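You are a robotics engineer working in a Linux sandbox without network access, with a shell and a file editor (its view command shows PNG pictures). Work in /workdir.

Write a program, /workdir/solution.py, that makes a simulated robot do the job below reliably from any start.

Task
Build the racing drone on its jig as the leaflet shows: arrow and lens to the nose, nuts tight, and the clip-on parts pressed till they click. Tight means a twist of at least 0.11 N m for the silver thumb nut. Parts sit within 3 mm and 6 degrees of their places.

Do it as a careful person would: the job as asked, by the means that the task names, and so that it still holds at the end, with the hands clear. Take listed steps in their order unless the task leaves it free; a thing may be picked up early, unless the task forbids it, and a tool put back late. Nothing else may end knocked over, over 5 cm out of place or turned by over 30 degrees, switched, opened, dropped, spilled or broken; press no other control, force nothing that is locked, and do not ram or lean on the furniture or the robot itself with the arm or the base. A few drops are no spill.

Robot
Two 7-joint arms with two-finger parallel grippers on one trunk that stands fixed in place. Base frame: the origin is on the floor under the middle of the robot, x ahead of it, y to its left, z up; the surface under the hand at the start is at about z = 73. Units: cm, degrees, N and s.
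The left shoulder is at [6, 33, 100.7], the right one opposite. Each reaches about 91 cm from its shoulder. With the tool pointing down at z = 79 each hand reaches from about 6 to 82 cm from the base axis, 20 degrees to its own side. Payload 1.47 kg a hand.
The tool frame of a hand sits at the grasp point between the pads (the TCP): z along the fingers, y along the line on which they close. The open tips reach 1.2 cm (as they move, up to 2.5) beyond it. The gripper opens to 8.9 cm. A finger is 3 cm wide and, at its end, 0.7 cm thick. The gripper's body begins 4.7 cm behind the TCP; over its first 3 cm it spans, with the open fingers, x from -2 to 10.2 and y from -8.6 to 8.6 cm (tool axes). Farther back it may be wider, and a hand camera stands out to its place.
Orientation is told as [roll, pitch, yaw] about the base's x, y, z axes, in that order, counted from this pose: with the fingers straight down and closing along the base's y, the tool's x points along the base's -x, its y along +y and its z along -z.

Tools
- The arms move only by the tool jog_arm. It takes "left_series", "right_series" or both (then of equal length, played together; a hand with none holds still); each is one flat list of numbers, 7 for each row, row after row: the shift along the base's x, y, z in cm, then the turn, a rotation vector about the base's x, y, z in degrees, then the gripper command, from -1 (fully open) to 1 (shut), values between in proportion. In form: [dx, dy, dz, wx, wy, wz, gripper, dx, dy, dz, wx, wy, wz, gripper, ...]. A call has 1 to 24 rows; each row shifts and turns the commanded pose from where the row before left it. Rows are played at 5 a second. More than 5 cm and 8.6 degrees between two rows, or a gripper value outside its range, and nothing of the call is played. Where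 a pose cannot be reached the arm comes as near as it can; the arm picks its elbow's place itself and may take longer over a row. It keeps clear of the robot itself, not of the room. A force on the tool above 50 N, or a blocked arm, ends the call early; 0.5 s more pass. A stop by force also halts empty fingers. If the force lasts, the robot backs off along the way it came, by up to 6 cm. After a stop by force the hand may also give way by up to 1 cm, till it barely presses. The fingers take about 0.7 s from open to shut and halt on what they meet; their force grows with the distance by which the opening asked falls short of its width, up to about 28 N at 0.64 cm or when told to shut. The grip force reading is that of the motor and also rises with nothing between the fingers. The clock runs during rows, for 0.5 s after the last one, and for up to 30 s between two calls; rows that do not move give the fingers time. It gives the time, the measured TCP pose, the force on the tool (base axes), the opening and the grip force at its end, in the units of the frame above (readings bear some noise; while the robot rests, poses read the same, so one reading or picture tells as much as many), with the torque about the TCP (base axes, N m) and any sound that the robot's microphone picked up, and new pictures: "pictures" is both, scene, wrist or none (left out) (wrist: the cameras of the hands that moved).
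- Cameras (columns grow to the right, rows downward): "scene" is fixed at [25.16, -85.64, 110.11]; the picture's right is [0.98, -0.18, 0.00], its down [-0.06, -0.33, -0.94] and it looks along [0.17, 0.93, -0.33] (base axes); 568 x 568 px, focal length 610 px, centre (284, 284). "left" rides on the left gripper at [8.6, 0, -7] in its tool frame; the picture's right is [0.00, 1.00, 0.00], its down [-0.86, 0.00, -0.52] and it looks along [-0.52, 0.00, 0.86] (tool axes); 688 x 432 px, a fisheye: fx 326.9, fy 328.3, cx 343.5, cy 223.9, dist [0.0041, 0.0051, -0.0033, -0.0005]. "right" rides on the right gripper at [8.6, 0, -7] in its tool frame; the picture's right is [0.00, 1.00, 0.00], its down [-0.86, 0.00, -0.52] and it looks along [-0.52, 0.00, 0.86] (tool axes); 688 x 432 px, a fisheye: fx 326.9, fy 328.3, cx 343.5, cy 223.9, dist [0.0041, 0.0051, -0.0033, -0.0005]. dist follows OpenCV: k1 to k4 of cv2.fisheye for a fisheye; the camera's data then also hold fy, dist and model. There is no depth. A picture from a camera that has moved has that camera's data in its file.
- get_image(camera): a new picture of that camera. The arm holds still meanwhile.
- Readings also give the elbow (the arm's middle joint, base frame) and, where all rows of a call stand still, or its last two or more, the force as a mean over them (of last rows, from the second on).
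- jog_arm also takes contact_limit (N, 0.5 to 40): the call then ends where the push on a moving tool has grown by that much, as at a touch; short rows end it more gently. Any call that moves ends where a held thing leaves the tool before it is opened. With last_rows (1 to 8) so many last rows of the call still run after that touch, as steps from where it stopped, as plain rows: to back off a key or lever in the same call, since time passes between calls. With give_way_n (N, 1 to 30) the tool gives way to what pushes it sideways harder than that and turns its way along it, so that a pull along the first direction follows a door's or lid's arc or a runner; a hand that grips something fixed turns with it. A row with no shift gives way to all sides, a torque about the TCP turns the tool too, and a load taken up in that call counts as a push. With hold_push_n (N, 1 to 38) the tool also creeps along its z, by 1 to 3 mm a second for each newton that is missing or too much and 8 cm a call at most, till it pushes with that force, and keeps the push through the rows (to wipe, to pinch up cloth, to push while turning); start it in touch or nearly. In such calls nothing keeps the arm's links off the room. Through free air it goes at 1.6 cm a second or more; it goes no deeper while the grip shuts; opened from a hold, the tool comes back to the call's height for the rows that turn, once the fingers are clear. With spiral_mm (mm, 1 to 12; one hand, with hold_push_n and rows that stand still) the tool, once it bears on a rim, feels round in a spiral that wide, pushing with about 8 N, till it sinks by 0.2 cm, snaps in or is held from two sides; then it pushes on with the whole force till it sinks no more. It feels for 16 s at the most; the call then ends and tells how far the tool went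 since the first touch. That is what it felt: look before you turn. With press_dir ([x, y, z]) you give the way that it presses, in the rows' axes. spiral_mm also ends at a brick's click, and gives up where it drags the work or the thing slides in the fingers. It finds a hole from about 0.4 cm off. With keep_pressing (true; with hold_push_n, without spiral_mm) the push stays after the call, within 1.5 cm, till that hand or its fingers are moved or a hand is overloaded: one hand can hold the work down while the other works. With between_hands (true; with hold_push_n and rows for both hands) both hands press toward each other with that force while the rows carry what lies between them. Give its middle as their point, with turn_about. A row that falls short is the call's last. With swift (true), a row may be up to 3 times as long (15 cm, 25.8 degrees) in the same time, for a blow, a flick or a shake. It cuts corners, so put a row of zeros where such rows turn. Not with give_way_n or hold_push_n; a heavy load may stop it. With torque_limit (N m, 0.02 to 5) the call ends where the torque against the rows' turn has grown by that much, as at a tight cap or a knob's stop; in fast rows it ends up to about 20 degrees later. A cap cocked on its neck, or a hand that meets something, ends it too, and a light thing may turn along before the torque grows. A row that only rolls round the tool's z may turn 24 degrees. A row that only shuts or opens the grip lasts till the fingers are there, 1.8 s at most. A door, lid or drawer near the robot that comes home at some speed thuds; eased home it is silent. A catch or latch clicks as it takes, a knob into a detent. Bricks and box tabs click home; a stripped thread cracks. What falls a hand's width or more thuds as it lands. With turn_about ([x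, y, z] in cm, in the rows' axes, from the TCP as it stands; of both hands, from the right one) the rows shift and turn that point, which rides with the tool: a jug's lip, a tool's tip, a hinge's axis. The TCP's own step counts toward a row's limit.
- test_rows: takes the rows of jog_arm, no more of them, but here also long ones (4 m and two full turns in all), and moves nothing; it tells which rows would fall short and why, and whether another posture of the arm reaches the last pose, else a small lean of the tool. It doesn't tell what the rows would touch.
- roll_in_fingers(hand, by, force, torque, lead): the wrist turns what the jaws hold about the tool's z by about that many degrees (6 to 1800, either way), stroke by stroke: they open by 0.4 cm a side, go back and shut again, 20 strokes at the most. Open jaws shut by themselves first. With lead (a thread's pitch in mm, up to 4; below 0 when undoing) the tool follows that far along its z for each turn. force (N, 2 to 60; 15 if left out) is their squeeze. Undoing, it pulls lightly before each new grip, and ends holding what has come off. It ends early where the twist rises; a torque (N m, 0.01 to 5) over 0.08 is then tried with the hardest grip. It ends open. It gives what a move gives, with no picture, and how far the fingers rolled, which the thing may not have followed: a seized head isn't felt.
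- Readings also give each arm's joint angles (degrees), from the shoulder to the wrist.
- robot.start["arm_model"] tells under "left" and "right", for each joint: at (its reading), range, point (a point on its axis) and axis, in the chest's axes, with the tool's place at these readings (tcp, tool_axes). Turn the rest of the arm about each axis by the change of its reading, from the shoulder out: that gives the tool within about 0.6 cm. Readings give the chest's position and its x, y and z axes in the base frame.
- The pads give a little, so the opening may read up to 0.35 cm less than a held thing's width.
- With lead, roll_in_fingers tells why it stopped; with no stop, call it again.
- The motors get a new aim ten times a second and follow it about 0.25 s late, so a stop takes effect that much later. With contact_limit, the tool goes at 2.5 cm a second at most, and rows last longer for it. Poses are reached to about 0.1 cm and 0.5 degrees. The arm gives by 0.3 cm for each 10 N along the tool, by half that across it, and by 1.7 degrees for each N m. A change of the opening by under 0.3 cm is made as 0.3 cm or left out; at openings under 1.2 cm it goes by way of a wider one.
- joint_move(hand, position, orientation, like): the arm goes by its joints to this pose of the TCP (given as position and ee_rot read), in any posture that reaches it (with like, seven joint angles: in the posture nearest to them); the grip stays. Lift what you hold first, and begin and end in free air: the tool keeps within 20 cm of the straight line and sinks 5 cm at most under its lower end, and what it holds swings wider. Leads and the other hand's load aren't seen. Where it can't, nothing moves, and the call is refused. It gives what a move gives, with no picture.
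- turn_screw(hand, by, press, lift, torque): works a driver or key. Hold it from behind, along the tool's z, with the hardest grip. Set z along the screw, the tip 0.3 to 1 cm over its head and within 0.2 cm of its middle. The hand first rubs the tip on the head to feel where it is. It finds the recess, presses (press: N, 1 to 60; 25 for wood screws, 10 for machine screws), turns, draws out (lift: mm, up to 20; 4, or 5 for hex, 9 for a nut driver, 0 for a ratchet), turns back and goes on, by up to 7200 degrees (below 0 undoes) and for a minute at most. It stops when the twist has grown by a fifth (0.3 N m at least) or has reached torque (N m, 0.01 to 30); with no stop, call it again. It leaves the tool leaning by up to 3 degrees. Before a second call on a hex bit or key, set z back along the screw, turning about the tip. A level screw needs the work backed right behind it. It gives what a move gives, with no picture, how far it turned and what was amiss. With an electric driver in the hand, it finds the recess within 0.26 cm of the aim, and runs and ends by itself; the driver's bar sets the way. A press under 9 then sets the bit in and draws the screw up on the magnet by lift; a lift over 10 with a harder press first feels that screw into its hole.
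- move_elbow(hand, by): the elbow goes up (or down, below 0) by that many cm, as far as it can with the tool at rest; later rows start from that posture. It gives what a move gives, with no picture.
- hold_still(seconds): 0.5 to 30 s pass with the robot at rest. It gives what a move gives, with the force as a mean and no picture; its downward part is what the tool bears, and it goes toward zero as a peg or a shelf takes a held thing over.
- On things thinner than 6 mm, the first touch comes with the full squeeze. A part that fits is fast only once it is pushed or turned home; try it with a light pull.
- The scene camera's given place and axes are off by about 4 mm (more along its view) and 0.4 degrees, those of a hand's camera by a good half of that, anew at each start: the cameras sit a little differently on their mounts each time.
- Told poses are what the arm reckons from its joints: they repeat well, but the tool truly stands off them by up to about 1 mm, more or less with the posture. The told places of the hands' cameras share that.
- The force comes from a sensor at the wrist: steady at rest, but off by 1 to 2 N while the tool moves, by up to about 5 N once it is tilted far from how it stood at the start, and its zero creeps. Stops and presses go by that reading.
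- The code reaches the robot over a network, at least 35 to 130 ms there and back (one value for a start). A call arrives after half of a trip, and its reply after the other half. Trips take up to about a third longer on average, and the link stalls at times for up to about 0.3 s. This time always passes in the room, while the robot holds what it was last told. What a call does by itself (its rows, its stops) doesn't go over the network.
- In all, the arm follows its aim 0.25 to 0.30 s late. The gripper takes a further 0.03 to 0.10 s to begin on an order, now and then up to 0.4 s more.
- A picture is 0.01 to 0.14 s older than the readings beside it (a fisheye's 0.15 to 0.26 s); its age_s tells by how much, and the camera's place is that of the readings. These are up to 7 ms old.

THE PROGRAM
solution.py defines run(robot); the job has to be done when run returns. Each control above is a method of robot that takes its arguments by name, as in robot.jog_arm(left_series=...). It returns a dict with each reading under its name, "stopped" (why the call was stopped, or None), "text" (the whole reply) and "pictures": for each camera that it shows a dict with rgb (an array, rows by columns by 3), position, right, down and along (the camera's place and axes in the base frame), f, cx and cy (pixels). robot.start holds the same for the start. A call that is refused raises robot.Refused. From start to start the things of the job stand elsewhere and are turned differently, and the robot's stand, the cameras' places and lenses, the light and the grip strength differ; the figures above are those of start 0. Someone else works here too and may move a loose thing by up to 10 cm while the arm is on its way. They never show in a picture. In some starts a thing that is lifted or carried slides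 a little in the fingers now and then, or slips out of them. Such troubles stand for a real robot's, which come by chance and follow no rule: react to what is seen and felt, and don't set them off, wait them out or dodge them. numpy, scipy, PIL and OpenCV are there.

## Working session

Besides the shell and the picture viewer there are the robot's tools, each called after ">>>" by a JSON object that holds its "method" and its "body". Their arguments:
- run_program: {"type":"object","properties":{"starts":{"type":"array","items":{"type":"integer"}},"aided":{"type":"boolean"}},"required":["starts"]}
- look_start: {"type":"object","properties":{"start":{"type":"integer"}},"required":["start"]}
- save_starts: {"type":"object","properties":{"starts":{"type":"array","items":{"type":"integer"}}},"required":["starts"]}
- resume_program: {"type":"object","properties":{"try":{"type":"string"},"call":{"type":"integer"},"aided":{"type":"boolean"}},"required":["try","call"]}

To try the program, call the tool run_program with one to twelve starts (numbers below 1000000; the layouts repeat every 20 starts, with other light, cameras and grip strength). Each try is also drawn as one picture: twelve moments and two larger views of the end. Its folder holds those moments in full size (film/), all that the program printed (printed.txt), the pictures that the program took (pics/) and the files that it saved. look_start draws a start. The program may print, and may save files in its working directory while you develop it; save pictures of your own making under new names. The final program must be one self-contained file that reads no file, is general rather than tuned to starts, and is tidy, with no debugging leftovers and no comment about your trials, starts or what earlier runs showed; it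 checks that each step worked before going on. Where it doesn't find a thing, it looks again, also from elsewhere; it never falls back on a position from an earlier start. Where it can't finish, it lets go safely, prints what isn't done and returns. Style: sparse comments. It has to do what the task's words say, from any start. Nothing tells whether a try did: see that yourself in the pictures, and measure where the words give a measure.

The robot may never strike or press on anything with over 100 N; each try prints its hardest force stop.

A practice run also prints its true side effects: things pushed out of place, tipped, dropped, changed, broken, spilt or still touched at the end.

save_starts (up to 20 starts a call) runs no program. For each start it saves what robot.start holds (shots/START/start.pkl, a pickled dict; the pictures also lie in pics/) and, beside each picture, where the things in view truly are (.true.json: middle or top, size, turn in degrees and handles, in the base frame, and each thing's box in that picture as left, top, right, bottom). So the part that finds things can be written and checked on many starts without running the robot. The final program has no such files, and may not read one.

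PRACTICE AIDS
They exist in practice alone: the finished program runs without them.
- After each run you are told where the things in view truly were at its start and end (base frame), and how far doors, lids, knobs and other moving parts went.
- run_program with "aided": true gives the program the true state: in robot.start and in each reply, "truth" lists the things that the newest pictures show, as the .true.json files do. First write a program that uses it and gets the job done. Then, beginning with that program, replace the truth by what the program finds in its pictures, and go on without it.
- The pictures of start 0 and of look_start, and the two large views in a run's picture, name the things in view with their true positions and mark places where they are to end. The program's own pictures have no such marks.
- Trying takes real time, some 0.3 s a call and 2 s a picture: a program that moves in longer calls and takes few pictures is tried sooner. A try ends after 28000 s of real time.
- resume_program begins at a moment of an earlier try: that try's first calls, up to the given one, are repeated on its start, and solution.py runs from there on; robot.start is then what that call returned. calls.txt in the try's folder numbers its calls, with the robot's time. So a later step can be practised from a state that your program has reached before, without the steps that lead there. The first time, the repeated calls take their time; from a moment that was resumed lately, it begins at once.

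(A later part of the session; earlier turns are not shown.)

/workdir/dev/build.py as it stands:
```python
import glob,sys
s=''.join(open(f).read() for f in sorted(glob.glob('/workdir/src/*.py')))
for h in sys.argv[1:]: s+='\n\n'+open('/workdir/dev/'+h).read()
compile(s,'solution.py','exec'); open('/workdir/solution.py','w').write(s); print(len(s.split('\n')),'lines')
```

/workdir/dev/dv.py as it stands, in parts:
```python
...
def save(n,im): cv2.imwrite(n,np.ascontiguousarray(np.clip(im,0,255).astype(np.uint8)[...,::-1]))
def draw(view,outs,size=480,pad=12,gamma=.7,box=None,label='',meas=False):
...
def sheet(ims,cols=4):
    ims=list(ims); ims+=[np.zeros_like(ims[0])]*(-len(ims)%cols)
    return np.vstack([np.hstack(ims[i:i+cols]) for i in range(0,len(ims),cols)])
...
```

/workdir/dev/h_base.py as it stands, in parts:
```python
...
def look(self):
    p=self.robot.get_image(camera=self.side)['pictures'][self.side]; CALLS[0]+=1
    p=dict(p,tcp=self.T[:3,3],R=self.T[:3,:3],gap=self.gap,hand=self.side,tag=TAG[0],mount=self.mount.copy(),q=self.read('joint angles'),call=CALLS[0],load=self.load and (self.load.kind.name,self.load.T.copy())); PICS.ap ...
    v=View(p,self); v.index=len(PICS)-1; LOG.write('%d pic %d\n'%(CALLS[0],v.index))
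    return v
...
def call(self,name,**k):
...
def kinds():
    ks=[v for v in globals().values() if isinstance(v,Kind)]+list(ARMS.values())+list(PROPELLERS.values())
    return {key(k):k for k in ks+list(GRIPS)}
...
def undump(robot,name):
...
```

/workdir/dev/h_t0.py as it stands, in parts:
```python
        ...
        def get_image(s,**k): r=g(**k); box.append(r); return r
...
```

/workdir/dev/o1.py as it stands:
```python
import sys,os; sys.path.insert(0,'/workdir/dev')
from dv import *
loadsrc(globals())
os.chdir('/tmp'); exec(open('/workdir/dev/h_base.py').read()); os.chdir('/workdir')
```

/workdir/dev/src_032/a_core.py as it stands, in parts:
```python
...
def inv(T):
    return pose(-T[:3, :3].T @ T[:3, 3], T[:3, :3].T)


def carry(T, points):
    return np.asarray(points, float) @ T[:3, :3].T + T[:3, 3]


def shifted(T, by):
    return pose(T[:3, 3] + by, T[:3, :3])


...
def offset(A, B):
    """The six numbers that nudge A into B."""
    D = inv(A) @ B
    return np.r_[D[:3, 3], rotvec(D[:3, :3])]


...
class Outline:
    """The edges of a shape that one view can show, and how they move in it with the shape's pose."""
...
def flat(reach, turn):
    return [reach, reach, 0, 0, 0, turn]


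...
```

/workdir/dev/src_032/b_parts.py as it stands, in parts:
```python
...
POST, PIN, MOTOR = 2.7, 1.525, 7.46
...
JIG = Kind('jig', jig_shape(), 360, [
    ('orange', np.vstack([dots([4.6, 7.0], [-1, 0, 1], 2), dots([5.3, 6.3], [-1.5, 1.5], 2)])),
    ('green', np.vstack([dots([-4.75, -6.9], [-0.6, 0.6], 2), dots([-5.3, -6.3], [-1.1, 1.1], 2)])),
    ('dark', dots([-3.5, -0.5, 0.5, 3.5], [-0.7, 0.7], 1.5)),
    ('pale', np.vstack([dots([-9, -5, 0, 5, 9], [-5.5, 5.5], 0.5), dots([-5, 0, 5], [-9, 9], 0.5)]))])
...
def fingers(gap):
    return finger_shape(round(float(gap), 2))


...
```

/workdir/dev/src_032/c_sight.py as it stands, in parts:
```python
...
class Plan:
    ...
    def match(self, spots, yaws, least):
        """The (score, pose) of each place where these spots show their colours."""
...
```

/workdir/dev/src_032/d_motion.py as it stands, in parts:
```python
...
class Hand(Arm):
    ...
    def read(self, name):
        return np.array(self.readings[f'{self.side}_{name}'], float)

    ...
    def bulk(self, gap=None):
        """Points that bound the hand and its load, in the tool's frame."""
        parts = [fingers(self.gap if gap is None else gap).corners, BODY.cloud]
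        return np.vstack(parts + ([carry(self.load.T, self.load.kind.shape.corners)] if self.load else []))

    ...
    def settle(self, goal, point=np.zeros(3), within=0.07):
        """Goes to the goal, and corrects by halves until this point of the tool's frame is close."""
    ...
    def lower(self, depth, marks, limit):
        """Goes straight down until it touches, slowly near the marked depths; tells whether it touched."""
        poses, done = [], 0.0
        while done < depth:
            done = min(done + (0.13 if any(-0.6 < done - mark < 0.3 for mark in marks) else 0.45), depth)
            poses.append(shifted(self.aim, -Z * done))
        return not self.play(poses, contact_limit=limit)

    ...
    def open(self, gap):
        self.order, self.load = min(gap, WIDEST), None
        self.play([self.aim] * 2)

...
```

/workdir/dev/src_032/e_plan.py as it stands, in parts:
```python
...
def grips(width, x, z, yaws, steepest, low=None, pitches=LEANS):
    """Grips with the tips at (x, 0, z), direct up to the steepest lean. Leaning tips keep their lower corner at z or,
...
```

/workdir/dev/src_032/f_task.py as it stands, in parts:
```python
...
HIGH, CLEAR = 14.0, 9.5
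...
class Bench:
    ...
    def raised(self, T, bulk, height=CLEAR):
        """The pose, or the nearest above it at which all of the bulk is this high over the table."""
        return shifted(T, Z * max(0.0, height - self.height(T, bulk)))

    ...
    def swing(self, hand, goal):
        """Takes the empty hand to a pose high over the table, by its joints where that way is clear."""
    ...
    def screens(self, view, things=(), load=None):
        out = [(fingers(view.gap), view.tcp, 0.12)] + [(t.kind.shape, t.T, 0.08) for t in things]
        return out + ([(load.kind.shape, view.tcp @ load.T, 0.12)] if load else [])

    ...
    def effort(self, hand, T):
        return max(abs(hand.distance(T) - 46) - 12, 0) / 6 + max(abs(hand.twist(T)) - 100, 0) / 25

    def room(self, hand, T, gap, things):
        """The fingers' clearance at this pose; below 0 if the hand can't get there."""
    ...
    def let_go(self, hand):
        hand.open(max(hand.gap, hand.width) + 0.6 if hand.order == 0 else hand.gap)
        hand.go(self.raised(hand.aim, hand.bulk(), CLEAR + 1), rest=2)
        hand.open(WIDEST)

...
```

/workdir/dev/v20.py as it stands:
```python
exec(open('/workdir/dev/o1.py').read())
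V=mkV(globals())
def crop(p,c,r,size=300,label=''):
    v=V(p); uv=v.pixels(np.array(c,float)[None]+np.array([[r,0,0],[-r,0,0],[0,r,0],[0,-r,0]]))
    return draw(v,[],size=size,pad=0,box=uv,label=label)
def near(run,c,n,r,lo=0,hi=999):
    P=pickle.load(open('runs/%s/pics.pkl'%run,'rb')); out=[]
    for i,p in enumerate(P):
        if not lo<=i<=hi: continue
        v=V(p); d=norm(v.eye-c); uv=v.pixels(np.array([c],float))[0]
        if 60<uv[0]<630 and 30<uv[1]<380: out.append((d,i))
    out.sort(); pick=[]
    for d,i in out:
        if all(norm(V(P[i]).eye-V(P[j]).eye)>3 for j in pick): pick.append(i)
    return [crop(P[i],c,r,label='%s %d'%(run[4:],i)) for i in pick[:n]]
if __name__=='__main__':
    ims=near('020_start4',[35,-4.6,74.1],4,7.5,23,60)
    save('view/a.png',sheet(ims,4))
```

```bash
cd /workdir; cat dev/cm.py; python dev/cm.py 032_start60 s10; python dev/cm.py 032_start60 271; python dev/cm.py 032_start66 s10;  python dev/cm.py 032_start66 274; grep -n "STATE s10" runs/032_start6[06]/log.txt; cat > dev/h_t4.py <<'E'
def arms(robot,hand,label):
    seen={}
    for cam in ('scene',hand.side):
        r=robot.get_image(camera=cam); tr=r.get('truth') or []
        tr=tr.get('things',[]) if isinstance(tr,dict) else tr
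        for x in tr:
            if any(k in x['name'] for k in('motor arm','clamp','deck','jig','bottom','base')): seen[x['name'][:4]+str(np.round(np.array(x['centre'][:2])/5))]=(x['name'].split()[-1],x['centre'],x.get('yaw'),x.get('tilt'))
    print(label,' '.join('%s%s%s%s'%(n[:2],str(c).replace(' ',''),y,'/%s'%t if t else '') for n,c,y,t in sorted(seen.values(),key=lambda v:(v[0],round(v[1][0]/5),v[1][1]))))
def run(robot):
    rd=dict(robot.start); b=undump(robot,'/workdir/runs/032_start60/s10.pkl'); hand=b.hands[0]
    arms(robot,hand,'start')
    for k in range(12):
        r=hand.call('roll_in_fingers',hand=hand.side,by=450 if k<4 else 150,force=15,torque=0.05,lead=0.8); arms(robot,hand,'%d %s %s'%(k,r.get('fingers rolled'),(r['stopped'] or '')[:25]))
        if r['stopped']: break
    for tq in (0.08,0.12,0.16,0.16):
        r=hand.call('roll_in_fingers',hand=hand.side,by=150,force=15,torque=tq,lead=0.8); arms(robot,hand,'tq %s %s %s'%(tq,r.get('fingers rolled'),(r['stopped'] or '')[:25]))
E
python dev/build.py h_base.py h_t4.py
```

```text
import sys,re
run,k=sys.argv[1],sys.argv[2]
L=open('runs/%s/log.txt'%run).read().split('\n')
if k.startswith('s'): k=[l for l in L if l.startswith('# STATE %s.pkl'%k)][0].split()[-1]
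mine=[(int(l.split()[0]),'get_image' if l.split()[1]=='pic' else l.split()[2]) for l in L if re.match(r'\d+ (left|right|pic)',l)]
C=[l.split() for l in open('runs/%s/calls.txt'%run) if re.match(r'\d',l)]
print({c[-1] for c in C},len(C),len(mine))
T=[c for c in C if c[3]!='test_rows' and 'refused' not in ' '.join(c)]
print(len(T),sum(a[1]!=b[3] for a,b in zip(mine,T[len(T)-len(mine):])))
i=[m[0] for m in mine].index(int(k)); print(k,'->',T[len(T)-len(mine)+i],mine[i])
{'get_image', 'jog_arm', 'test_rows', 'joint_move', 'roll_in_fingers'} 582 562
562 0
259 -> ['270', '502.2', 's', 'get_image'] (259, 'get_image')
{'jog_arm', 'joint_move', 'roll_in_fingers', 'test_rows', 'get_image'} 582 562
562 0
271 -> ['283', '523.8', 's', 'jog_arm'] (271, 'jog_arm')
{'roll_in_fingers', 'test_rows', 'get_image', 'jog_arm', 'joint_move'} 520 498
498 0
262 -> ['273', '500.0', 's', 'get_image'] (262, 'get_image')
{'test_rows', 'jog_arm', 'get_image', 'roll_in_fingers', 'joint_move'} 520 498
498 0
274 -> ['286', '520.6', 's', 'jog_arm'] (274, 'jog_arm')
runs/032_start60/log.txt:407:# STATE s10.pkl call 259
runs/032_start66/log.txt:415:# STATE s10.pkl call 262
1993 lines
```

>>> {"method": "resume_program", "body": {"try": "032_start60", "call": 283, "aided": true}}

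```text
start 60: the program ran to its end; ended at 741 s after 35 calls; force stops 0; side effects: none; picture: runs/033_start60/film.png
truly, at the start (base frame, cm): red motor arm middle [34.0, 32.0, 74.5], turned -77.0 degrees; blue motor arm middle [38.4, -20.7, 74.5], turned 179.0 degrees; red motor arm middle [75.0, 40.7, 74.5], turned -65.0 degrees; blue motor arm middle [40.9, 0.9, 74.5], turned -178.0 degrees; gold clamp plate middle [57.9, 29.1, 74.3], turned -107.0 degrees; green speed board middle [66.2, 39.9, 73.4], turned 169.0 degrees; purple flight board middle [47.5, 30.3, 73.4], turned -33.0 degrees; drone top deck middle [44.7, -13.0, 74.7], turned -179.0 degrees; orange camera pod middle [32.7, 14.6, 74.3], turned 37.0 degrees; green antenna mount middle [32.0, 20.6, 73.9], turned -174.0 degrees; silver thumb nut middle [33.7, 9.7, 73.6], turned -15.0 degrees; silver thumb nut middle [51.8, -0.3, 73.6], turned 22.0 degrees; silver thumb nut middle [52.5, -12.0, 73.6], turned 124.0 degrees; silver thumb nut middle [64.9, -5.7, 73.6], turned 76.0 degrees; yellow clip-in battery middle [63.0, 14.2, 74.6], turned -165.0 degrees; red quick-release propeller middle [44.3, 45.9, 73.8], turned -14.0 degrees
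truly, at the end (base frame, cm): red motor arm middle [53.5, 8.1, 76.3], turned -44.0 degrees; blue motor arm middle [53.4, 18.0, 76.3], turned 46.0 degrees; red motor arm middle [43.4, 17.8, 76.2], turned 137.0 degrees; blue motor arm middle [43.5, 8.1, 76.2], turned -135.0 degrees; gold clamp plate middle [48.4, 13.0, 75.4], turned -90.0 degrees; green speed board middle [48.4, 13.0, 76.0], turned 90.0 degrees; purple flight board middle [48.4, 13.0, 76.8], turned -90.0 degrees; drone top deck middle [48.5, 13.0, 77.3], turned -90.0 degrees; orange camera pod middle [42.2, 13.0, 76.1], turned -90.0 degrees; green antenna mount middle [54.3, 13.1, 77.7], turned -89.0 degrees; silver thumb nut middle [33.7, 9.7, 73.6], turned -15.0 degrees; silver thumb nut middle [45.8, 10.3, 79.3], turned -18.0 degrees; silver thumb nut middle [52.5, -12.0, 73.6], turned 124.0 degrees; silver thumb nut middle [64.9, -5.7, 73.6], turned 76.0 degrees; yellow clip-in battery middle [63.0, 14.2, 74.6], turned -165.0 degrees; red quick-release propeller middle [44.3, 45.9, 73.8], turned -14.0 degrees
start ar[43.5,8.0,76.2]-135.0 ar[43.5,18.0,76.2]135.0 ar[53.5,8.0,76.2]-44.0 ar[53.4,18.0,76.2]45.0 de[48.5,13.0,77.3]-90.0 pl[48.5,13.0,75.4]-90.0
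0 450.0  ar[43.5,8.0,76.2]-135.0 ar[43.5,18.0,76.2]135.0 ar[53.5,8.0,76.2]-44.0 ar[53.4,18.0,76.2]45.0 de[48.5,12.9,77.3]-90.0 pl[48.4,13.0,75.4]-90.0
1 450.0  ar[43.5,8.0,76.2]-135.0 ar[43.5,17.9,76.2]136.0 ar[53.5,8.1,76.2]-44.0 ar[53.5,18.0,76.2]45.0 de[48.6,13.0,77.3]-90.0 pl[48.5,13.0,75.4]-90.0
2 450.0  ar[43.5,8.0,76.2]-135.0 ar[43.4,17.9,76.2]136.0 ar[53.4,8.1,76.2]-44.0 ar[53.4,18.0,76.2]45.0 de[48.5,13.0,77.3]-90.0 pl[48.4,13.0,75.4]-90.0
3 450.0  ar[43.5,8.1,76.2]-135.0 ar[43.4,17.9,76.2]136.0 ar[53.4,8.1,76.2]-44.0 ar[53.4,17.9,76.2]45.0 de[48.5,13.0,77.3]-90.0 pl[48.4,13.0,75.4]-91.0
4 150.0  ar[43.5,8.1,76.2]-135.0 ar[43.4,17.9,76.2]136.0 ar[53.4,8.0,76.2]-44.0 ar[53.4,17.9,76.2]45.0 de[48.5,13.0,77.3]-90.0 pl[48.4,13.0,75.4]-90.0
5 150.0  ar[43.5,8.1,76.2]-135.0 ar[43.4,17.9,76.2]136.0 ar[53.4,8.1,76.2]-45.0 ar[53.4,17.9,76.2]45.0 de[48.5,12.9,77.3]-90.0 pl[48.4,13.0,75.4]-90.0
6 38.0 the twist at the wrist ro ar[43.5,8.1,76.3]-135.0 ar[43.4,17.9,76.3]136.0 ar[53.4,8.1,76.3]-45.0 ar[53.4,17.9,76.3]45.0 de[48.5,13.0,77.4]-90.0 pl[48.4,13.0,75.5]-90.0
tq 0.08 2.0 the twist at the wrist ro ar[43.5,8.1,76.3]-135.0 ar[43.4,17.9,76.3]136.0 ar[53.4,8.1,76.3]-44.0 ar[53.4,18.0,76.3]45.0 de[48.5,13.0,77.3]-90.0 pl[48.4,13.0,75.5]-90.0
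tq 0.12 2.0 the twist at the wrist ro ar[43.5,8.1,76.2]-135.0 ar[43.4,17.9,76.3]136.0 ar[53.4,8.1,76.3]-45.0 ar[53.5,18.0,76.3]45.0 de[48.5,13.0,77.3]-90.0 pl[48.4,13.0,75.5]-90.0
tq 0.16 2.0 the twist at the wrist ro ar[43.5,8.1,76.2]-135.0 ar[43.4,17.9,76.3]136.0 ar[53.4,8.1,76.3]-44.0 ar[53.4,18.0,76.3]45.0 de[48.5,13.0,77.3]-90.0 pl[48.4,13.0,75.4]-90.0
tq 0.16 1.0 the twist at the wrist ro ar[43.5,8.1,76.2]-135.0 ar[43.4,17.8,76.2]137.0 ar[53.5,8.1,76.3]-44.0 ar[53.4,18.0,76.3]46.0 de[48.5,13.0,77.3]-90.0 pl[48.4,13.0,75.4]-90.0
```

```bash
cd /workdir; python dev/cm.py 032_start60 s14 | tail -1; python dev/cm.py 032_start60 s11 | tail -1; python - <<'E'
s=open('dev/h_t4.py').read().split('def run(')[0]
s+='''
def skews(b,hand,v):
    jig=b.match(JIG.shape,v,hand.jig,[.12,.12,.08,.12,.12,.2],flat(.2,0),b.screens(v,b.built)).T; out=[]
    for s in b.steps[:4]:
        g=jig@s.goals[0]
        f=b.match(s.kind.shape,v,g,[.05,.05,.03,.3,.3,3],[0,0,0,0,0,6],b.screens(v,[t for t in b.built if t is not s.part]))
        out.append((round(carry(inv(g)@f.T,[MOTOR,0,0])[1],2),round(f.support,2),int(f.count)))
    print('   skews',offset(hand.jig,jig),out); return jig
def run(robot):
    b=undump(robot,'/workdir/runs/032_start60/s14.pkl')
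    for k in (3,2):
        s=b.steps[k]; opts=[]
        for hand,yaw in product(b.hands,(0,180)):
            g,=grips(2.7,MOTOR,1.3,[yaw],0,pitches=[0]); T=hand.jig@s.goals[0]@g.T
            r=b.room(hand,T,4.2,[t for t in b.built if t is not s.part]+[b.jig]); print(k,hand.side,yaw,r,b.effort(hand,T))
            if r>0.1: opts.append((b.effort(hand,T),hand,g))
        _,hand,g=min(opts,key=lambda o:o[0]); T=hand.jig@s.goals[0]@g.T
        b.swing(hand,b.raised(T,hand.bulk(),HIGH)); arms(robot,hand,'before'); jig=skews(b,hand,hand.look())
        T=jig@s.goals[0]@g.T; hand.open(4.4); hand.settle(shifted(T,Z*2.5)); hand.lower(2.5,[],3); hand.settle(T)
        for gap in (3.9,3.5,3.1,2.8,2.5):
            hand.open(gap); print(gap,hand.gap,hand.force,hand.read('gripper_force'),offset(T,hand.T))
        arms(robot,hand,'shut'); hand.open(4.4); b.let_go(hand); arms(robot,hand,'after'); skews(b,hand,hand.look())
'''
open('dev/h_t5.py','w').write(s)
E
python dev/build.py h_base.py h_t5.py
```

```text
342 -> ['357', '1267.0', 's', 'get_image'] (342, 'get_image')
279 -> ['291', '689.2', 's', 'get_image'] (279, 'get_image')
2007 lines
```

>>> {"method": "resume_program", "body": {"try": "032_start60", "call": 357, "aided": true}}

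```text
start 60: the program ran to its end; ended at 1182 s after 47 calls; force stops 0; side effects: none; picture: runs/034_start60/film.png
truly, at the start (base frame, cm): red motor arm middle [34.0, 32.0, 74.5], turned -77.0 degrees; blue motor arm middle [38.4, -20.7, 74.5], turned 179.0 degrees; red motor arm middle [75.0, 40.7, 74.5], turned -65.0 degrees; blue motor arm middle [40.9, 0.9, 74.5], turned -178.0 degrees; gold clamp plate middle [57.9, 29.1, 74.3], turned -107.0 degrees; green speed board middle [66.2, 39.9, 73.4], turned 169.0 degrees; purple flight board middle [47.5, 30.3, 73.4], turned -33.0 degrees; drone top deck middle [44.7, -13.0, 74.7], turned -179.0 degrees; orange camera pod middle [32.7, 14.6, 74.3], turned 37.0 degrees; green antenna mount middle [32.0, 20.6, 73.9], turned -174.0 degrees; silver thumb nut middle [33.7, 9.7, 73.6], turned -15.0 degrees; silver thumb nut middle [51.8, -0.3, 73.6], turned 22.0 degrees; silver thumb nut middle [52.5, -12.0, 73.6], turned 124.0 degrees; silver thumb nut middle [64.9, -5.7, 73.6], turned 76.0 degrees; yellow clip-in battery middle [63.0, 14.2, 74.6], turned -165.0 degrees; red quick-release propeller middle [44.3, 45.9, 73.8], turned -14.0 degrees
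truly, at the end (base frame, cm): red motor arm middle [52.7, 8.0, 76.5], turned -49.0 degrees; blue motor arm middle [53.3, 18.1, 76.9], turned 43.0 degrees; red motor arm middle [43.3, 18.4, 77.0], turned 135.0 degrees; blue motor arm middle [42.8, 8.8, 76.6], turned -140.0 degrees; gold clamp plate middle [48.1, 13.4, 75.9], turned -94.0 degrees; green speed board middle [48.1, 13.3, 76.5], turned 86.0 degrees; purple flight board middle [48.1, 13.3, 77.3], turned -94.0 degrees; drone top deck middle [48.1, 13.3, 77.8], turned -93.0 degrees; orange camera pod middle [41.8, 13.7, 76.6], turned -94.0 degrees; green antenna mount middle [53.9, 12.9, 78.1], turned -93.0 degrees; silver thumb nut middle [50.7, 10.4, 79.7], turned -64.0 degrees; silver thumb nut middle [45.3, 10.7, 79.7], turned -19.0 degrees; silver thumb nut middle [49.3, 1.3, 73.6], turned 115.0 degrees; silver thumb nut middle [51.0, 15.7, 79.9], turned 68.0 degrees; yellow clip-in battery middle [63.0, 14.2, 74.6], turned -165.0 degrees; red quick-release propeller middle [44.3, 45.9, 73.8], turned -14.0 degrees
2872562 1.0063584929223097
before ar[42.7,9.3,76.6]-141.0/3 ar[43.5,18.9,77.0]133.0/3 ar[52.6,8.2,76.5]-51.0/3 ar[53.5,18.3,76.9]41.0/3 de[48.2,13.6,77.8]-95.0/3 pl[48.2,13.7,75.9]-96.0/3
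   skews [ 0.05 -0.02  0.01  0.   -0.   -0.02] [(np.float64(-0.92), 0.1, 214), (np.float64(0.0), 0.0, 0), (np.float64(0.1), 0.25, 200), (np.float64(-0.97), 0.15, 224)]
3.9 3.91 [ 1.4  0.6 -0.4] 0.5 [-0.01 -0.01  0.02 -0.2  -0.1  -0.22]
3.5 3.52 [ 1.4  0.4 -0.5] 0.1 [-0.01 -0.01  0.02 -0.1  -0.1  -0.12]
3.1 3.13 [ 1.4  0.5 -0.5] 0.0 [-0.01 -0.01  0.02 -0.1  -0.1  -0.12]
2.8 2.83 [ 1.5  0.4 -0.4] 0.2 [-0.01 -0.01  0.02 -0.1  -0.1  -0.12]
2.5 2.81 [ 1.3  0.4 -0.4] 16.2 [-0.01 -0.01  0.02 -0.1  -0.1  -0.12]
shut ar[42.8,8.8,76.6]-139.0/2 ar[43.2,18.4,76.9]136.0/2 ar[52.7,8.2,76.5]-48.0/2 ar[53.2,18.3,76.9]44.0/2 de[48.1,13.4,77.8]-93.0/2 pl[48.1,13.5,75.9]-93.0/2
after ar[42.8,8.8,76.6]-139.0/3 ar[43.2,18.4,77.0]136.0/3 ar[52.7,8.2,76.5]-48.0/3 ar[53.2,18.3,76.9]44.0/3 de[48.1,13.3,77.8]-93.0/3 pl[48.1,13.5,75.9]-93.0/3
   skews [ 0.04 -0.02  0.    0.01 -0.   -0.09] [(np.float64(-0.15), 0.16, 197), (np.float64(0.0), 0.0, 0), (np.float64(0.31), 0.25, 189), (np.float64(-0.08), 0.33, 225)]
2 left 0 1.3941560894886527 0.8676758832515128
2 left 180 1.3941560894886527 0.0
2 right 0 -1.0 5.769952958798869
2 right 180 -1.0 2.6453489021207965
before ar[42.8,8.8,76.6]-139.0/3 ar[43.2,18.4,77.0]136.0/3 ar[52.7,8.2,76.5]-48.0/3 ar[53.2,18.3,76.9]44.0/3 de[48.1,13.3,77.8]-93.0/3 pl[48.1,13.5,75.9]-93.0/3
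   skews [ 0.02 -0.05  0.02  0.01  0.01  0.04] [(np.float64(-0.09), 0.18, 68), (np.float64(-1.01), 0.3, 119), (np.float64(0.78), 0.23, 255), (np.float64(1.12), 0.34, 141)]
3.9 3.89 [ 1.2  0.3 -0.6] 0.1 [ 0.05  0.04 -0.    0.22 -0.1   0.24]
3.5 3.47 [ 1.2  0.6 -0.6] 0.1 [ 0.05  0.04 -0.    0.22 -0.1   0.24]
3.1 3.08 [ 1.3  0.5 -0.6] 0.0 [ 0.05  0.04 -0.    0.22 -0.1   0.24]
2.8 2.81 [ 0.8  1.2 -0.6] 0.7 [ 0.05  0.02 -0.    0.32 -0.1   0.24]
2.5 2.81 [ 1.2  0.9 -0.5] 16.1 [ 0.07  0.02 -0.    0.32 -0.1   0.24]
shut ar[42.8,8.8,76.6]-140.0/2 ar[43.3,18.4,77.0]135.0/2 ar[52.7,8.0,76.5]-49.0/2 ar[53.3,18.1,76.9]43.0/2 de[48.1,13.3,77.8]-93.0/2 pl[48.1,13.4,75.9]-94.0/2
after ar[42.8,8.8,76.6]-140.0/2 ar[43.3,18.4,77.0]135.0/2 ar[52.7,8.0,76.5]-49.0/2 ar[53.3,18.1,76.9]43.0/2 de[48.1,13.3,77.8]-93.0/2 pl[48.1,13.4,75.9]-94.0/2
   skews [ 0.01 -0.01 -0.03 -0.03  0.01 -0.03] [(np.float64(0.02), 0.05, 54), (np.float64(-1.2), 0.27, 104), (np.float64(0.27), 0.24, 251), (np.float64(1.02), 0.23, 130)]
```

```bash
cd /workdir; n=$(grep -n "step battery" runs/032_start65/log.txt | head -1 | cut -d: -f1); sed -n "$n,\$p" runs/032_start65/log.txt | grep -E "^#|pic" | awk '{print} /STATE/{exit}' | grep -vE "# jig|# aligned" | cut -c1-130 | awk 'NR<26 || /TROUBLE/{print; if(/TROUBLE/) f=1; next} f' | head -60
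```

```text
# step battery left 0
364 pic 89
# spot battery score 0.87 sup 0.74 [63.2  10.03 73.03] 85.6
# touch -0.03 [-0.05  0.02  0.03  0.1  -0.2   0.29]
# grip gap 2.88 [-0.05 -0.02  0.02  0.2   0.2   0.29]
369 pic 90
# load sup 0.47/124 [-0.05 -0.03 -0.    0.04 -0.19 -0.09] sup 0.70/123 [-0.26  0.02 -0.11  0.08  4.11  0.36]
371 pic 91
# load sup 0.63/124 [-0.07  0.01  0.02  0.   -0.02 -0.02] sup 0.69/124 [ 0.34 -0.02  0.07  0.15 -4.93  0.33]
# host sup 0.35/173 [ 0.11  0.09 -0.01 -0.09  0.26  0.33]
# lowered [ 0.02  0.06  0.95 -0.07  0.12  0.03] [ 0.  -0.7  0.5]
376 pic 92
# load sup 0.57/124 [-0.02  0.    0.02  0.08  0.03 -0.07] sup 0.63/123 [ 0.42  0.    0.04 -0.   -4.6  -0.08]
# host sup 0.56/136 [-0.03  0.01 -0.01  0.02  0.06  0.18]
# lowered [ 0.11  0.06  0.54 -0.05 -0.02 -0.21] [ 0.  -0.9  0.8]
# felt [ 0.09  0.03  0.41 -0.57  1.67  1.36] [-0.9 -0.8  0.5]
384 pic 93
# load sup 0.66/126 [-0.04 -0.01  0.02  0.    0.08  0.43] sup 0.57/124 [ 0.4   0.03  0.13  0.07 -6.15 -0.03]
# host sup 0.54/144 [-0.02  0.01 -0.01  0.02  0.06  0.22]
# lowered [-0.3   0.08  0.85 -0.03  0.77  0.27] [ 0.8 -0.4  0. ]
389 pic 94
# load sup 0.62/125 [-0.02 -0.01  0.01 -0.01 -0.07  0.12] sup 0.65/126 [ 0.48  0.02 -0.02 -0.1  -4.4  -0.54]
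# host sup 0.55/145 [-0.04  0.01 -0.    0.06  0.    0.15]
# lowered [-0.04  0.13  0.86  0.36  0.14  0.19] [ 0.4 -0.8  0.1]
394 pic 95
# TROUBLE the battery won't go on
# step battery left 0
430 pic 100
# spot battery score 0.86 sup 1.10 [63.26  9.92 73.03] 85.3 battery:1.10/0.86 1:0.30/0.78 2:0.85/0.86
# touch 0.00 [-0.02  0.04 -0.   -0.1  -0.2   0.1 ]
# grip gap 2.92 [ 0.01 -0.02  0.03  0.1  -0.2   0.1 ]
435 pic 101
# load sup 0.57/127 [-0.07  0.03 -0.01 -0.12 -0.37  0.75] sup 0.66/126 [-0.11  0.01  0.12  0.05 -2.51  1.  ]
437 pic 102
# load sup 0.60/126 [ 0.01  0.01 -0.   -0.1  -0.3   0.3 ] sup 0.62/126 [ 0.06 -0.02 -0.09  0.14  0.78 -0.42]
# host sup 0.29/155 [ 0.12  0.04 -0.01 -0.03  0.24  0.3 ]
# lowered [ 0.05 -0.01  0.38 -0.07 -0.25  0.02] [-0.4 -0.5  0.2]
# felt [-0.11 -0.13  0.16 -0.09  1.04  0.22] [-0.3 -1.   0.6]
# pressed 15 0 [-0.1  -0.13  0.13 -0.29  0.74  0.12] [-3.5  0.6 14.1]
# pressed 24 1 [-0.13 -0.13  0.03 -0.18  0.54  0.12] [-6.4  2.5 25.1]
448 pic 103
# check sup 0.66/153 [-0.17 -0.08 -0.02  0.44  0.16 -0.54]
# STATE s15.pkl call 448
```

```bash
cd /workdir; n=$(grep -n "step antenna" runs/032_start63/log.txt | head -1 | cut -d: -f1); sed -n "$n,\$p" runs/032_start63/log.txt | grep -E "^#" | awk '{print} /STATE/{exit}' | grep -vE "# jig|# aligned|# touch|# spot" | cut -c1-125 | head -64
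```

```text
# step antenna left 50
# grip gap 1.50 [-0.02  0.11  0.05  0.05 -0.1   0.19]
# load sup 0.80/148 [-0.03 -0.07 -0.01 -0.   -0.01  0.69] sup 0.89/148 [-0.   -0.08 -0.11 -0.05  0.8   0.78]
# load sup 0.84/148 [-0.01 -0.01  0.01 -0.03 -0.07 -0.04] sup 0.95/148 [-0.06 -0.02  0.12 -0.14 -0.34  0.03]
# lowered [-0.05 -0.05  0.45 -0.23 -0.13 -0.23] [0.2 0.8 0.8]
# load sup 0.83/148 [-0.   -0.    0.01  0.   -0.05 -0.14] sup 0.94/148 [-0.06 -0.01  0.11 -0.06 -0.28 -0.02]
# lowered [ 0.07 -0.07  0.42 -0.12  0.07 -0.37] [0.1 0.8 0.8]
# load sup 0.95/148 [-0.    0.   -0.   -0.03  0.03 -0.27] sup 0.95/148 [-0.01  0.    0.01 -0.07  0.25 -0.29]
# lowered [-0.17 -0.    0.44  0.22 -0.05  0.1 ] [0.2 1.1 0.3]
# load sup 0.95/148 [-0.   -0.    0.   -0.03 -0.01 -0.04] sup 0.95/148 [-0.01 -0.    0.01 -0.06  0.09 -0.06]
# lowered [ 0.01  0.12  0.43  0.23  0.04 -0.2 ] [0.  1.1 0.6]
# load sup 0.95/148 [-0.   -0.01 -0.    0.02  0.05  0.25] sup 0.95/148 [-0.03 -0.01  0.01  0.03  0.5   0.26]
# lowered [-0.08 -0.09  0.48  0.26  0.06  0.26] [-0.1  0.9  0. ]
# load sup 0.93/148 [-0.    0.    0.   -0.03  0.02 -0.33] sup 0.93/148 [-0.03  0.    0.02 -0.06  0.52 -0.36]
# lowered [-0.08  0.1   0.4   0.01  0.03 -0.01] [0.3 0.8 0.7]
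# felt [ 0.52 -0.21  0.13 -0.45 -0.36 -4.  ] [2.3 1.2 5.3]
# pressed 15 0 [ 0.53 -0.19  0.08 -0.76 -0.55 -4.06] [ 0.8  1.9 15.3]
# pressed 24 0 [ 1.03 -0.14 -0.28 -0.84 -1.05 -3.72] [-0.8  7.7 21.3]
# pressed 33 0 [ 1.07 -0.16 -0.47 -1.07 -1.25 -3.62] [-3.2  9.7 35.7]
# load sup 0.59/149 [-0.39 -0.02 -0.04 -0.05 -0.36  0.25] sup 0.70/148 [-0.33 -0.02 -0.47  0.16  4.63 -0.7 ]
# TROUBLE the antenna has slid in the fingers
# step antenna left 50
# grip gap 1.50 [-0.03  0.04 -0.04 -0.04 -0.   -0.06]
# load sup 0.82/148 [-0.11 -0.02 -0.   -0.01 -0.26  0.03] sup 0.80/148 [-0.09 -0.02 -0.14 -0.06  1.17  0.05]
# load sup 0.91/149 [-0.   -0.02  0.01 -0.05 -0.13  0.38] sup 0.93/148 [-0.01 -0.02  0.03 -0.1  -0.32  0.39]
# lowered [ 0.08  0.    0.45 -0.08 -0.3  -0.17] [0.  1.3 1.9]
# load sup 0.94/148 [-0.   -0.    0.01 -0.02 -0.06  0.08] sup 0.94/148 [-0.03 -0.    0.04 -0.03 -0.02  0.08]
# lowered [ 0.14 -0.03  0.46 -0.01 -0.14 -0.31] [0.5 0.8 1.9]
# load sup 0.94/148 [ 0.   -0.    0.01  0.05 -0.05  0.35] sup 0.93/148 [-0.01 -0.    0.02  0.09 -0.05  0.38]
# lowered [-0.15 -0.05  0.88 -0.   -0.11 -0.14] [0.4 1.1 1.8]
# load sup 0.93/149 [-0.    0.01  0.   -0.02 -0.01 -0.39] sup 0.94/149 [-0.03  0.    0.02 -0.04  0.27 -0.4 ]
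# lowered [ 0.08  0.05  0.45 -0.12 -0.2   0.01] [0.4 1.2 1.9]
# load sup 0.94/148 [-0.   -0.    0.   -0.01 -0.02 -0.01] sup 0.94/148 [-0.02 -0.    0.02 -0.01  0.26  0.01]
# lowered [-0.09 -0.15  0.88  0.06  0.24  0.13] [0.1 1.  1.8]
# load sup 0.94/148 [-0.   -0.01  0.    0.04 -0.    0.36] sup 0.94/148 [-0.04 -0.    0.03  0.08  0.39  0.38]
# lowered [-0.04  0.06  0.49  0.18 -0.06  0.07] [0.2 1.4 2.3]
# load sup 0.93/148 [ 0.    0.    0.    0.04  0.02 -0.13] sup 0.94/148 [-0.03  0.    0.02  0.07  0.41 -0.12]
# lowered [ 0.09 -0.15  0.86  0.03 -0.22  0.21] [0.3 0.9 1.6]
# load sup 0.93/148 [-0.   -0.    0.    0.06  0.01  0.36] sup 0.94/148 [-0.03 -0.    0.02  0.12  0.42  0.39]
# lowered [ 0.19 -0.02  0.49  0.19 -0.15 -0.14] [0.4 1.  2. ]
# load sup 0.94/148 [-0.    0.   -0.    0.03  0.04 -0.12] sup 0.94/148 [-0.02  0.    0.01  0.06  0.41 -0.11]
# lowered [-0.3  -0.03  0.9   0.08 -0.1  -0.34] [-0.1  1.   1.6]
# TROUBLE the antenna won't go on
# step antenna left 56
# grip gap 1.53 [ 0.01  0.04  0.01  0.06 -0.2   0.06]
# load sup 0.90/148 [-0.   -0.    0.01 -0.25 -0.1   1.32] sup 0.91/148 [-0.04 -0.01  0.06 -0.44  0.07  1.16]
# load sup 0.90/147 [-0.   -0.02  0.    0.07 -0.01  0.12] sup 0.90/147 [-0.   -0.02  0.02  0.12 -0.21  0.17]
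# lowered [ 0.02  0.01  0.87  0.32 -0.03  0.33] [-0.1  1.2  1.7]
# load sup 0.89/147 [-0.    0.    0.    0.05 -0.   -0.2 ] sup 0.89/148 [-0.    0.    0.    0.08 -0.05 -0.17]
# lowered [ 0.11  0.04  0.57  0.25 -0.18  0.29] [-0.1  1.1  1.2]
# load sup 0.87/146 [-0.    0.    0.   -0.01 -0.   -0.33] sup 0.87/146 [-0.    0.    0.   -0.02  0.03 -0.34]
# lowered [-0.13 -0.06  0.96  0.19 -0.3   0.16] [0.1 1.1 1.2]
# load sup 0.91/147 [-0.   -0.   -0.    0.03  0.05  0.18] sup 0.93/148 [-0.03 -0.    0.    0.02  0.74  0.22]
# lowered [ 0.12  0.06  0.48  0.25 -0.1   0.35] [0.7 1.2 1.9]
# load sup 0.88/147 [-0.   -0.    0.    0.05  0.01 -0.05] sup 0.88/147 [-0.01 -0.    0.    0.08  0.16 -0.02]
# lowered [-0.04 -0.11  0.84 -0.21 -0.19  0.11] [0.  1.3 1.5]
# load sup 0.90/147 [ 0.    0.   -0.   -0.    0.03 -0.3 ] sup 0.90/147 [-0.01  0.   -0.01 -0.01  0.37 -0.3 ]
# lowered [-0.06  0.04  0.39  0.12  0.22  0.08] [0.7 1.3 2. ]
# felt [-0.12  0.14  0.25 -0.79 -0.02  1.47] [5.7 0.9 6. ]
# pressed 15 1 [-0.07  0.11  0.11 -0.7  -0.01  0.62] [ 4.4  3.  16. ]
# check sup 0.74/181 [ 0.2   0.04  0.21 -0.61  0.12 -0.52]
# STATE s8.pkl call 392
```

```bash
cd /workdir; grep -n "def draw" -A22 dev/dv.py | head -40; cat > dev/v34.py <<'E'
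exec(open('/workdir/dev/v20.py').read().split("if __name__")[0])
K=kinds(); ims=[]
for spec in sys.argv[1:]:
    run,idx=spec.split(':'); P=pickle.load(open('runs/%s/pics.pkl'%run,'rb'))
    for i in map(int,idx.split(',')):
        p=P[i]; v=V(p); q=p if p['load'] else P[i+1]
        name,T=q['load']; k=K[name]; ims.append(draw(v,[Outline(v,k.shape,v.tcp@T,[(fingers(v.gap),v.tcp,.12)],300)],size=400,pad=45,label='%s %d'%(run[4:],i)))
save('view/a.png',sheet(ims,3))
E
grep -E "^[0-9]+ pic|step antenna" runs/032_start63/log.txt | awk '/step antenna/{f=1} f' | head -32 | awk '{printf "%s ",$3}'; python dev/v34.py 032_start65:90,91,102 032_start63:56,68,78
```

```text
9:def draw(view,outs,size=480,pad=12,gamma=.7,box=None,label='',meas=False):
10-    uv=np.vstack([o.uv for o in outs]) if box is None else np.array(box,float)
11-    if not len(uv): uv=np.array([[200,100],[480,380.]])
12-    c=(uv.min(0)+uv.max(0))/2; r=(uv.max(0)-uv.min(0)).max()/2+pad; s=size/(2*r)
13-    M=np.array([[s,0,size/2-s*c[0]],[0,s,size/2-s*c[1]]])
14-    im=cv2.warpAffine(255*(np.clip(view.rgb,0,255)/255)**gamma,M,(size,size),flags=cv2.INTER_CUBIC); im=np.clip(im,0,255).astype(np.uint8)
15-    for k,o in enumerate(outs):
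16-        if not len(o.uv): continue
17-        g,w=o.measure(2)
18-        for p,gg,ww,sh in zip(o.uv@M[:,:2].T+M[:,2],g,w,o.share):
19-            col=((0,255,0),(0,255,255))[k%2] if ww>.3*sh and abs(gg)<1 else (255,0,255)
20-            cv2.circle(im,(int(round(p[0]*8)),int(round(p[1]*8))),7,col,-1,cv2.LINE_AA,3)
21-    for j,l in enumerate(label.split('\n')): cv2.putText(im,l,(4,16+16*j),0,.5,(0,0,0),3); cv2.putText(im,l,(4,16+16*j),0,.5,(255,255,0),1)
22-    return im
23-def sheet(ims,cols=4):
24-    ims=list(ims); ims+=[np.zeros_like(ims[0])]*(-len(ims)%cols)
25-    return np.vstack([np.hstack(ims[i:i+cols]) for i in range(0,len(ims),cols)])
26-def truth(start):
27-    T={}
28-    for f in sorted(glob.glob('/workdir/shots/%d/pics/*.true.json'%(start%20))):
29-        for x in json.load(open(f))['things']:
30-            if 'centre' in x: T[(x['name'],tuple(x['centre']))]=x
31-    return list(T.values())
antenna 55 56 57 58 59 60 61 62 63 antenna 64 65 66 67 68 69 70 71 72 73 74 antenna 75 76 77 78 79 80 81 82 83 
```

View /workdir/view/a.png

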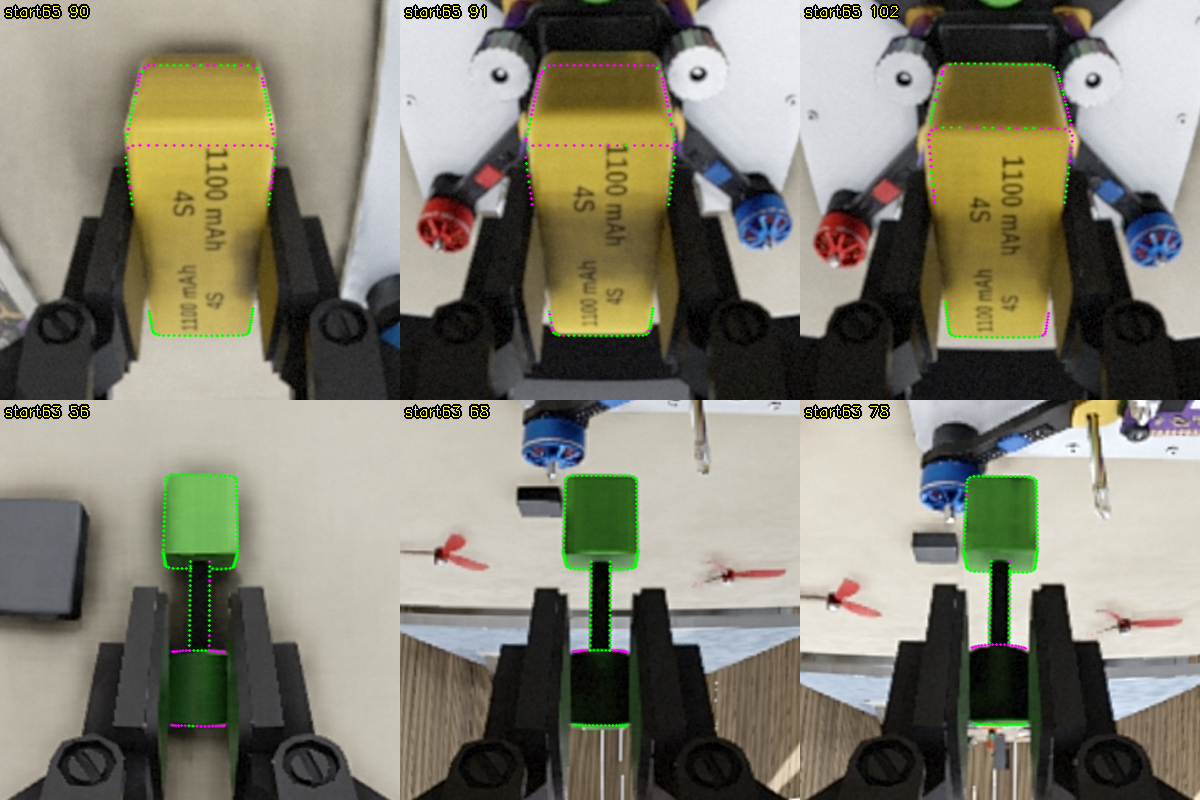

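```bash
cd /workdir; n=$(grep -n "step antenna" runs/032_start63/log.txt | sed -n 2p | cut -d: -f1); sed -n "$((n+12)),$((n+62))p" runs/032_start63/log.txt | grep -E "contact_limit': 5|# jig|# aligned|# lowered" | cut -c1-200; cat dev/an.py; python dev/an.py 032 2>&1 | cut -c1-200 | head -30
```

```text
# jig sup 0.63/429 [0.   0.02 0.02 0.09 0.02 0.05]
# aligned [ 0.05  0.01  0.98 -0.08 -0.2  -0.27]
296 left jog_arm {'left_series': 10, 'contact_limit': 5} -> [49.3  -4.12 81.02] [ -0.5 -39.8  90.3] F[0.  1.3 1.9] M[-0.04  0.05 -0.01] gap 1.50 stopped in row 8 (left hand): TOUCH
# lowered [ 0.08  0.    0.45 -0.08 -0.3  -0.17] [0.  1.3 1.9]
# jig sup 0.63/429 [0.01 0.02 0.03 0.07 0.   0.09]
# aligned [ 0.16 -0.03  0.93 -0.01 -0.14 -0.31]
302 left jog_arm {'left_series': 10, 'contact_limit': 5} -> [49.29 -4.05 81.04] [ -0.5 -39.6  89.1] F[0.5 0.8 1.9] M[-0.06  0.06  0.  ] gap 1.50 stopped in row 8 (left hand): TOUCH
# lowered [ 0.14 -0.03  0.46 -0.01 -0.14 -0.31] [0.5 0.8 1.9]
# jig sup 0.64/429 [-0.02  0.04  0.01  0.08  0.02  0.11]
# aligned [-0.13 -0.05  0.9  -0.   -0.11 -0.04]
307 left jog_arm {'left_series': 9, 'contact_limit': 5} -> [49.39 -4.36 81.45] [ -0.7 -39.5  91.2] F[0.4 1.1 1.8] M[-0.08  0.03  0.  ] gap 1.50 stopped in row 5 (left hand): TOUCH
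# lowered [-0.15 -0.05  0.88 -0.   -0.11 -0.14] [0.4 1.1 1.8]
# jig sup 0.66/429 [-0.02  0.01  0.02  0.07  0.05  0.1 ]
# aligned [ 0.03  0.09  0.92 -0.12 -0.1   0.01]
312 left jog_arm {'left_series': 10, 'contact_limit': 5} -> [49.28 -4.12 81.03] [ -0.6 -39.6  90.7] F[0.4 1.2 1.9] M[-0.09  0.06  0.01] gap 1.50 stopped in row 8 (left hand): TOUCH
# lowered [ 0.08  0.05  0.45 -0.12 -0.2   0.01] [0.4 1.2 1.9]
# jig sup 0.66/430 [-0.    0.03  0.02  0.12  0.04  0.09]
# aligned [-0.09 -0.13  0.95  0.06  0.24  0.13]
317 left jog_arm {'left_series': 10, 'contact_limit': 5} -> [49.45 -4.26 81.48] [ -0.4 -39.1  89.6] F[0.1 1.  1.8] M[-0.06  0.07  0.02] gap 1.50 stopped in row 4 (left hand): TOUCH
# lowered [-0.09 -0.15  0.88  0.06  0.24  0.13] [0.1 1.  1.8]
# jig sup 0.66/428 [ 0.   -0.05 -0.02  0.02  0.05  0.03]
import sys,re,glob
for r in sys.argv[1:]:
  for f in sorted(glob.glob('runs/%s_start*/log.txt'%r)):
    on=False; out=''
    for l in open(f):
        if l.startswith('# step'):
            on='antenna' in l
            if on: out+='\n'+f[5:16]+' '+l.split()[3][0]+l.split()[4]
        if l.startswith('# fetch'): on=False
        if not on: continue
        v=[float(x) for x in re.findall(r'-?\d+\.\d*',l)]
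        if l.startswith('# load'): out+=' {%.2f %+.2f t%.0f}'%(v[0],v[7]-v[0],v[12])
        if l.startswith('# lowered'): out+=' L(%.2f %.2f z%.2f)'%tuple(v[:3])
        if l.startswith('# felt'): out+=' F%.2f'%v[2]
        if l.startswith('# pressed'): out+=' P%s/%s'%tuple(l.split()[2:4])
        if l.startswith('# TROUBLE'): out+=' !'+l[22:35].strip()
    print(re.sub(r'(?<!\d)0\.','.',out[1:])[:900])
032_start60 l50 {.76 +.05 t-2} {.83 +.02 t-1} L(-.02 -.04 z.45) {.86 +.00 t-1} L(.10 .02 z.38) F-.02
032_start61 l50 {.69 -.02 t2} {.85 +.00 t1} L(-.01 .02 z.38) F.04 P15/1
032_start62 l50 {.80 -.04 t-4} {.80 +.03 t-0} L(.02 -.03 z.42) {.83 +.01 t0} L(.12 -.06 z.15) P15/1
032_start63 l50 {.80 +.09 t1} {.84 +.11 t-0} L(-.05 -.05 z.45) {.83 +.11 t-0} L(.07 -.07 z.42) {.95 +.00 t0} L(-.17 -.00 z.44) {.95 +.00 t0} L(.01 .12 z.43) {.95 +.00 t0} L(-.08 -.09 z.48) {.93 +.00 t
032_start63 l50 {.82 -.02 t1} {.91 +.02 t-0} L(.08 .00 z.45) {.94 +.00 t-0} L(.14 -.03 z.46) {.94 -.01 t-0} L(-.15 -.05 z.88) {.93 +.01 t0} L(.08 .05 z.45) {.94 +.00 t0} L(-.09 -.15 z.88) {.94 +.00 t0
032_start63 l56 {.90 +.01 t0} {.90 +.00 t-0} L(.02 .01 z.87) {.89 +.00 t-0} L(.11 .04 z.57) {.87 +.00 t0} L(-.13 -.06 z.96) {.91 +.02 t1} L(.12 .06 z.48) {.88 +.00 t0} L(-.04 -.11 z.84) {.90 +.00 t0} 
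032_start64 l50 {.79 +.05 t-3} {.61 -.01 t0} L(.05 -.03 z.27) F.09 P15/1
032_start65 l50 {.72 +.04 t-2} {.90 -.02 t0} L(.02 .00 z.16) P15/0 P24/1
032_start66 r50 {.73 +.04 t-2} {.48 -.02 t-0} L(.08 .08 z.50) {.89 +.02 t-1} L(.30 .06 z.53) {.89 -.02 t1} L(-.07 .01 z.15) P15/0 P24/1
032_start67 l50 {.77 +.02 t-0} {.79 +.03 t0} L(.02 -.02 z.36) F-.09 P15/0 P24/1
032_start68 l50 {.55 +.13 t-1} {.68 +.06 t-1} L(.01 .01 z.40) F.04 P15/1
032_start69 l50 {.69 +.11 t-2} {.84 -.01 t-1} L(-.04 .10 z.07) P15/1
```

```bash
cd /workdir; for s in 61 62; do grep -B12 "TROUBLE the grip" runs/032_start$s/log.txt | grep -E "^#|pic" | cut -c1-150; n=$(grep -n "TROUBLE the grip" runs/032_start$s/log.txt | cut -d: -f1);  sed -n "$n,\$p" runs/032_start$s/log.txt | grep -E "^# (spot|survey|step)" | head -4 | cut -c1-150; done; grep -h "TROUBLE" runs/0[12]*/log.txt | sort | uniq -c | sort -rn | head -12
```

```text
# step nut right 0
271 pic 65
# spot nut score 1.01 sup 0.82 [ 71.61 -11.55  72.99] 0.5
# touch -0.05 [-0.02 -0.05  0.05  0.1   0.    0.31]
# grip gap 0.00 [-0.01 -0.06  0.08 -0.05  0.09  0.31]
# TROUBLE the grip on the nut is amiss
# survey 8 of 8 8
# step nut right 0
# spot nut score 1.01 sup 0.82 [ 71.1  -16.37  72.99] 0.3 nut:0.82/1.01 1:0.53/1.00 2:0.51/1.00 3:0.67/1.00
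# step nut left 0
# step nut left 0
304 pic 77
# spot nut score 1.01 sup 0.84 [47.69 15.45 73.01] -0.4
# touch -0.02 [ 0.04 -0.03  0.02 -0.   -0.2  -0.05]
# grip gap 0.00 [ 0.   -0.01 -0.05 -0.2  -0.   -0.05]
# TROUBLE the grip on the nut is amiss
# survey 9 of 9 8
# step nut left 0
# spot nut score 1.01 sup 0.88 [42.65 15.48 73.  ] 0.3 nut:0.88/1.01 1:0.66/1.00 2:0.48/1.00 3:0.67/0.99
# step nut right 0
     24 # TROUBLE the deck is no longer where it was
     24 # TROUBLE lost
     21 # TROUBLE the fingers met something
     14 # TROUBLE no nut is within reach
     12 # TROUBLE the grip on the nut is amiss
      8 # TROUBLE the antenna won't go on
      7 # TROUBLE the red propeller won't go on
      7 # TROUBLE the grip on the deck is amiss
      7 # TROUBLE the flight board is no longer where it was
      6 # TROUBLE the camera pod is no longer where it was
      4 # TROUBLE the red arm slipped out of the fingers
      4 # TROUBLE the grip on the red arm is amiss
```

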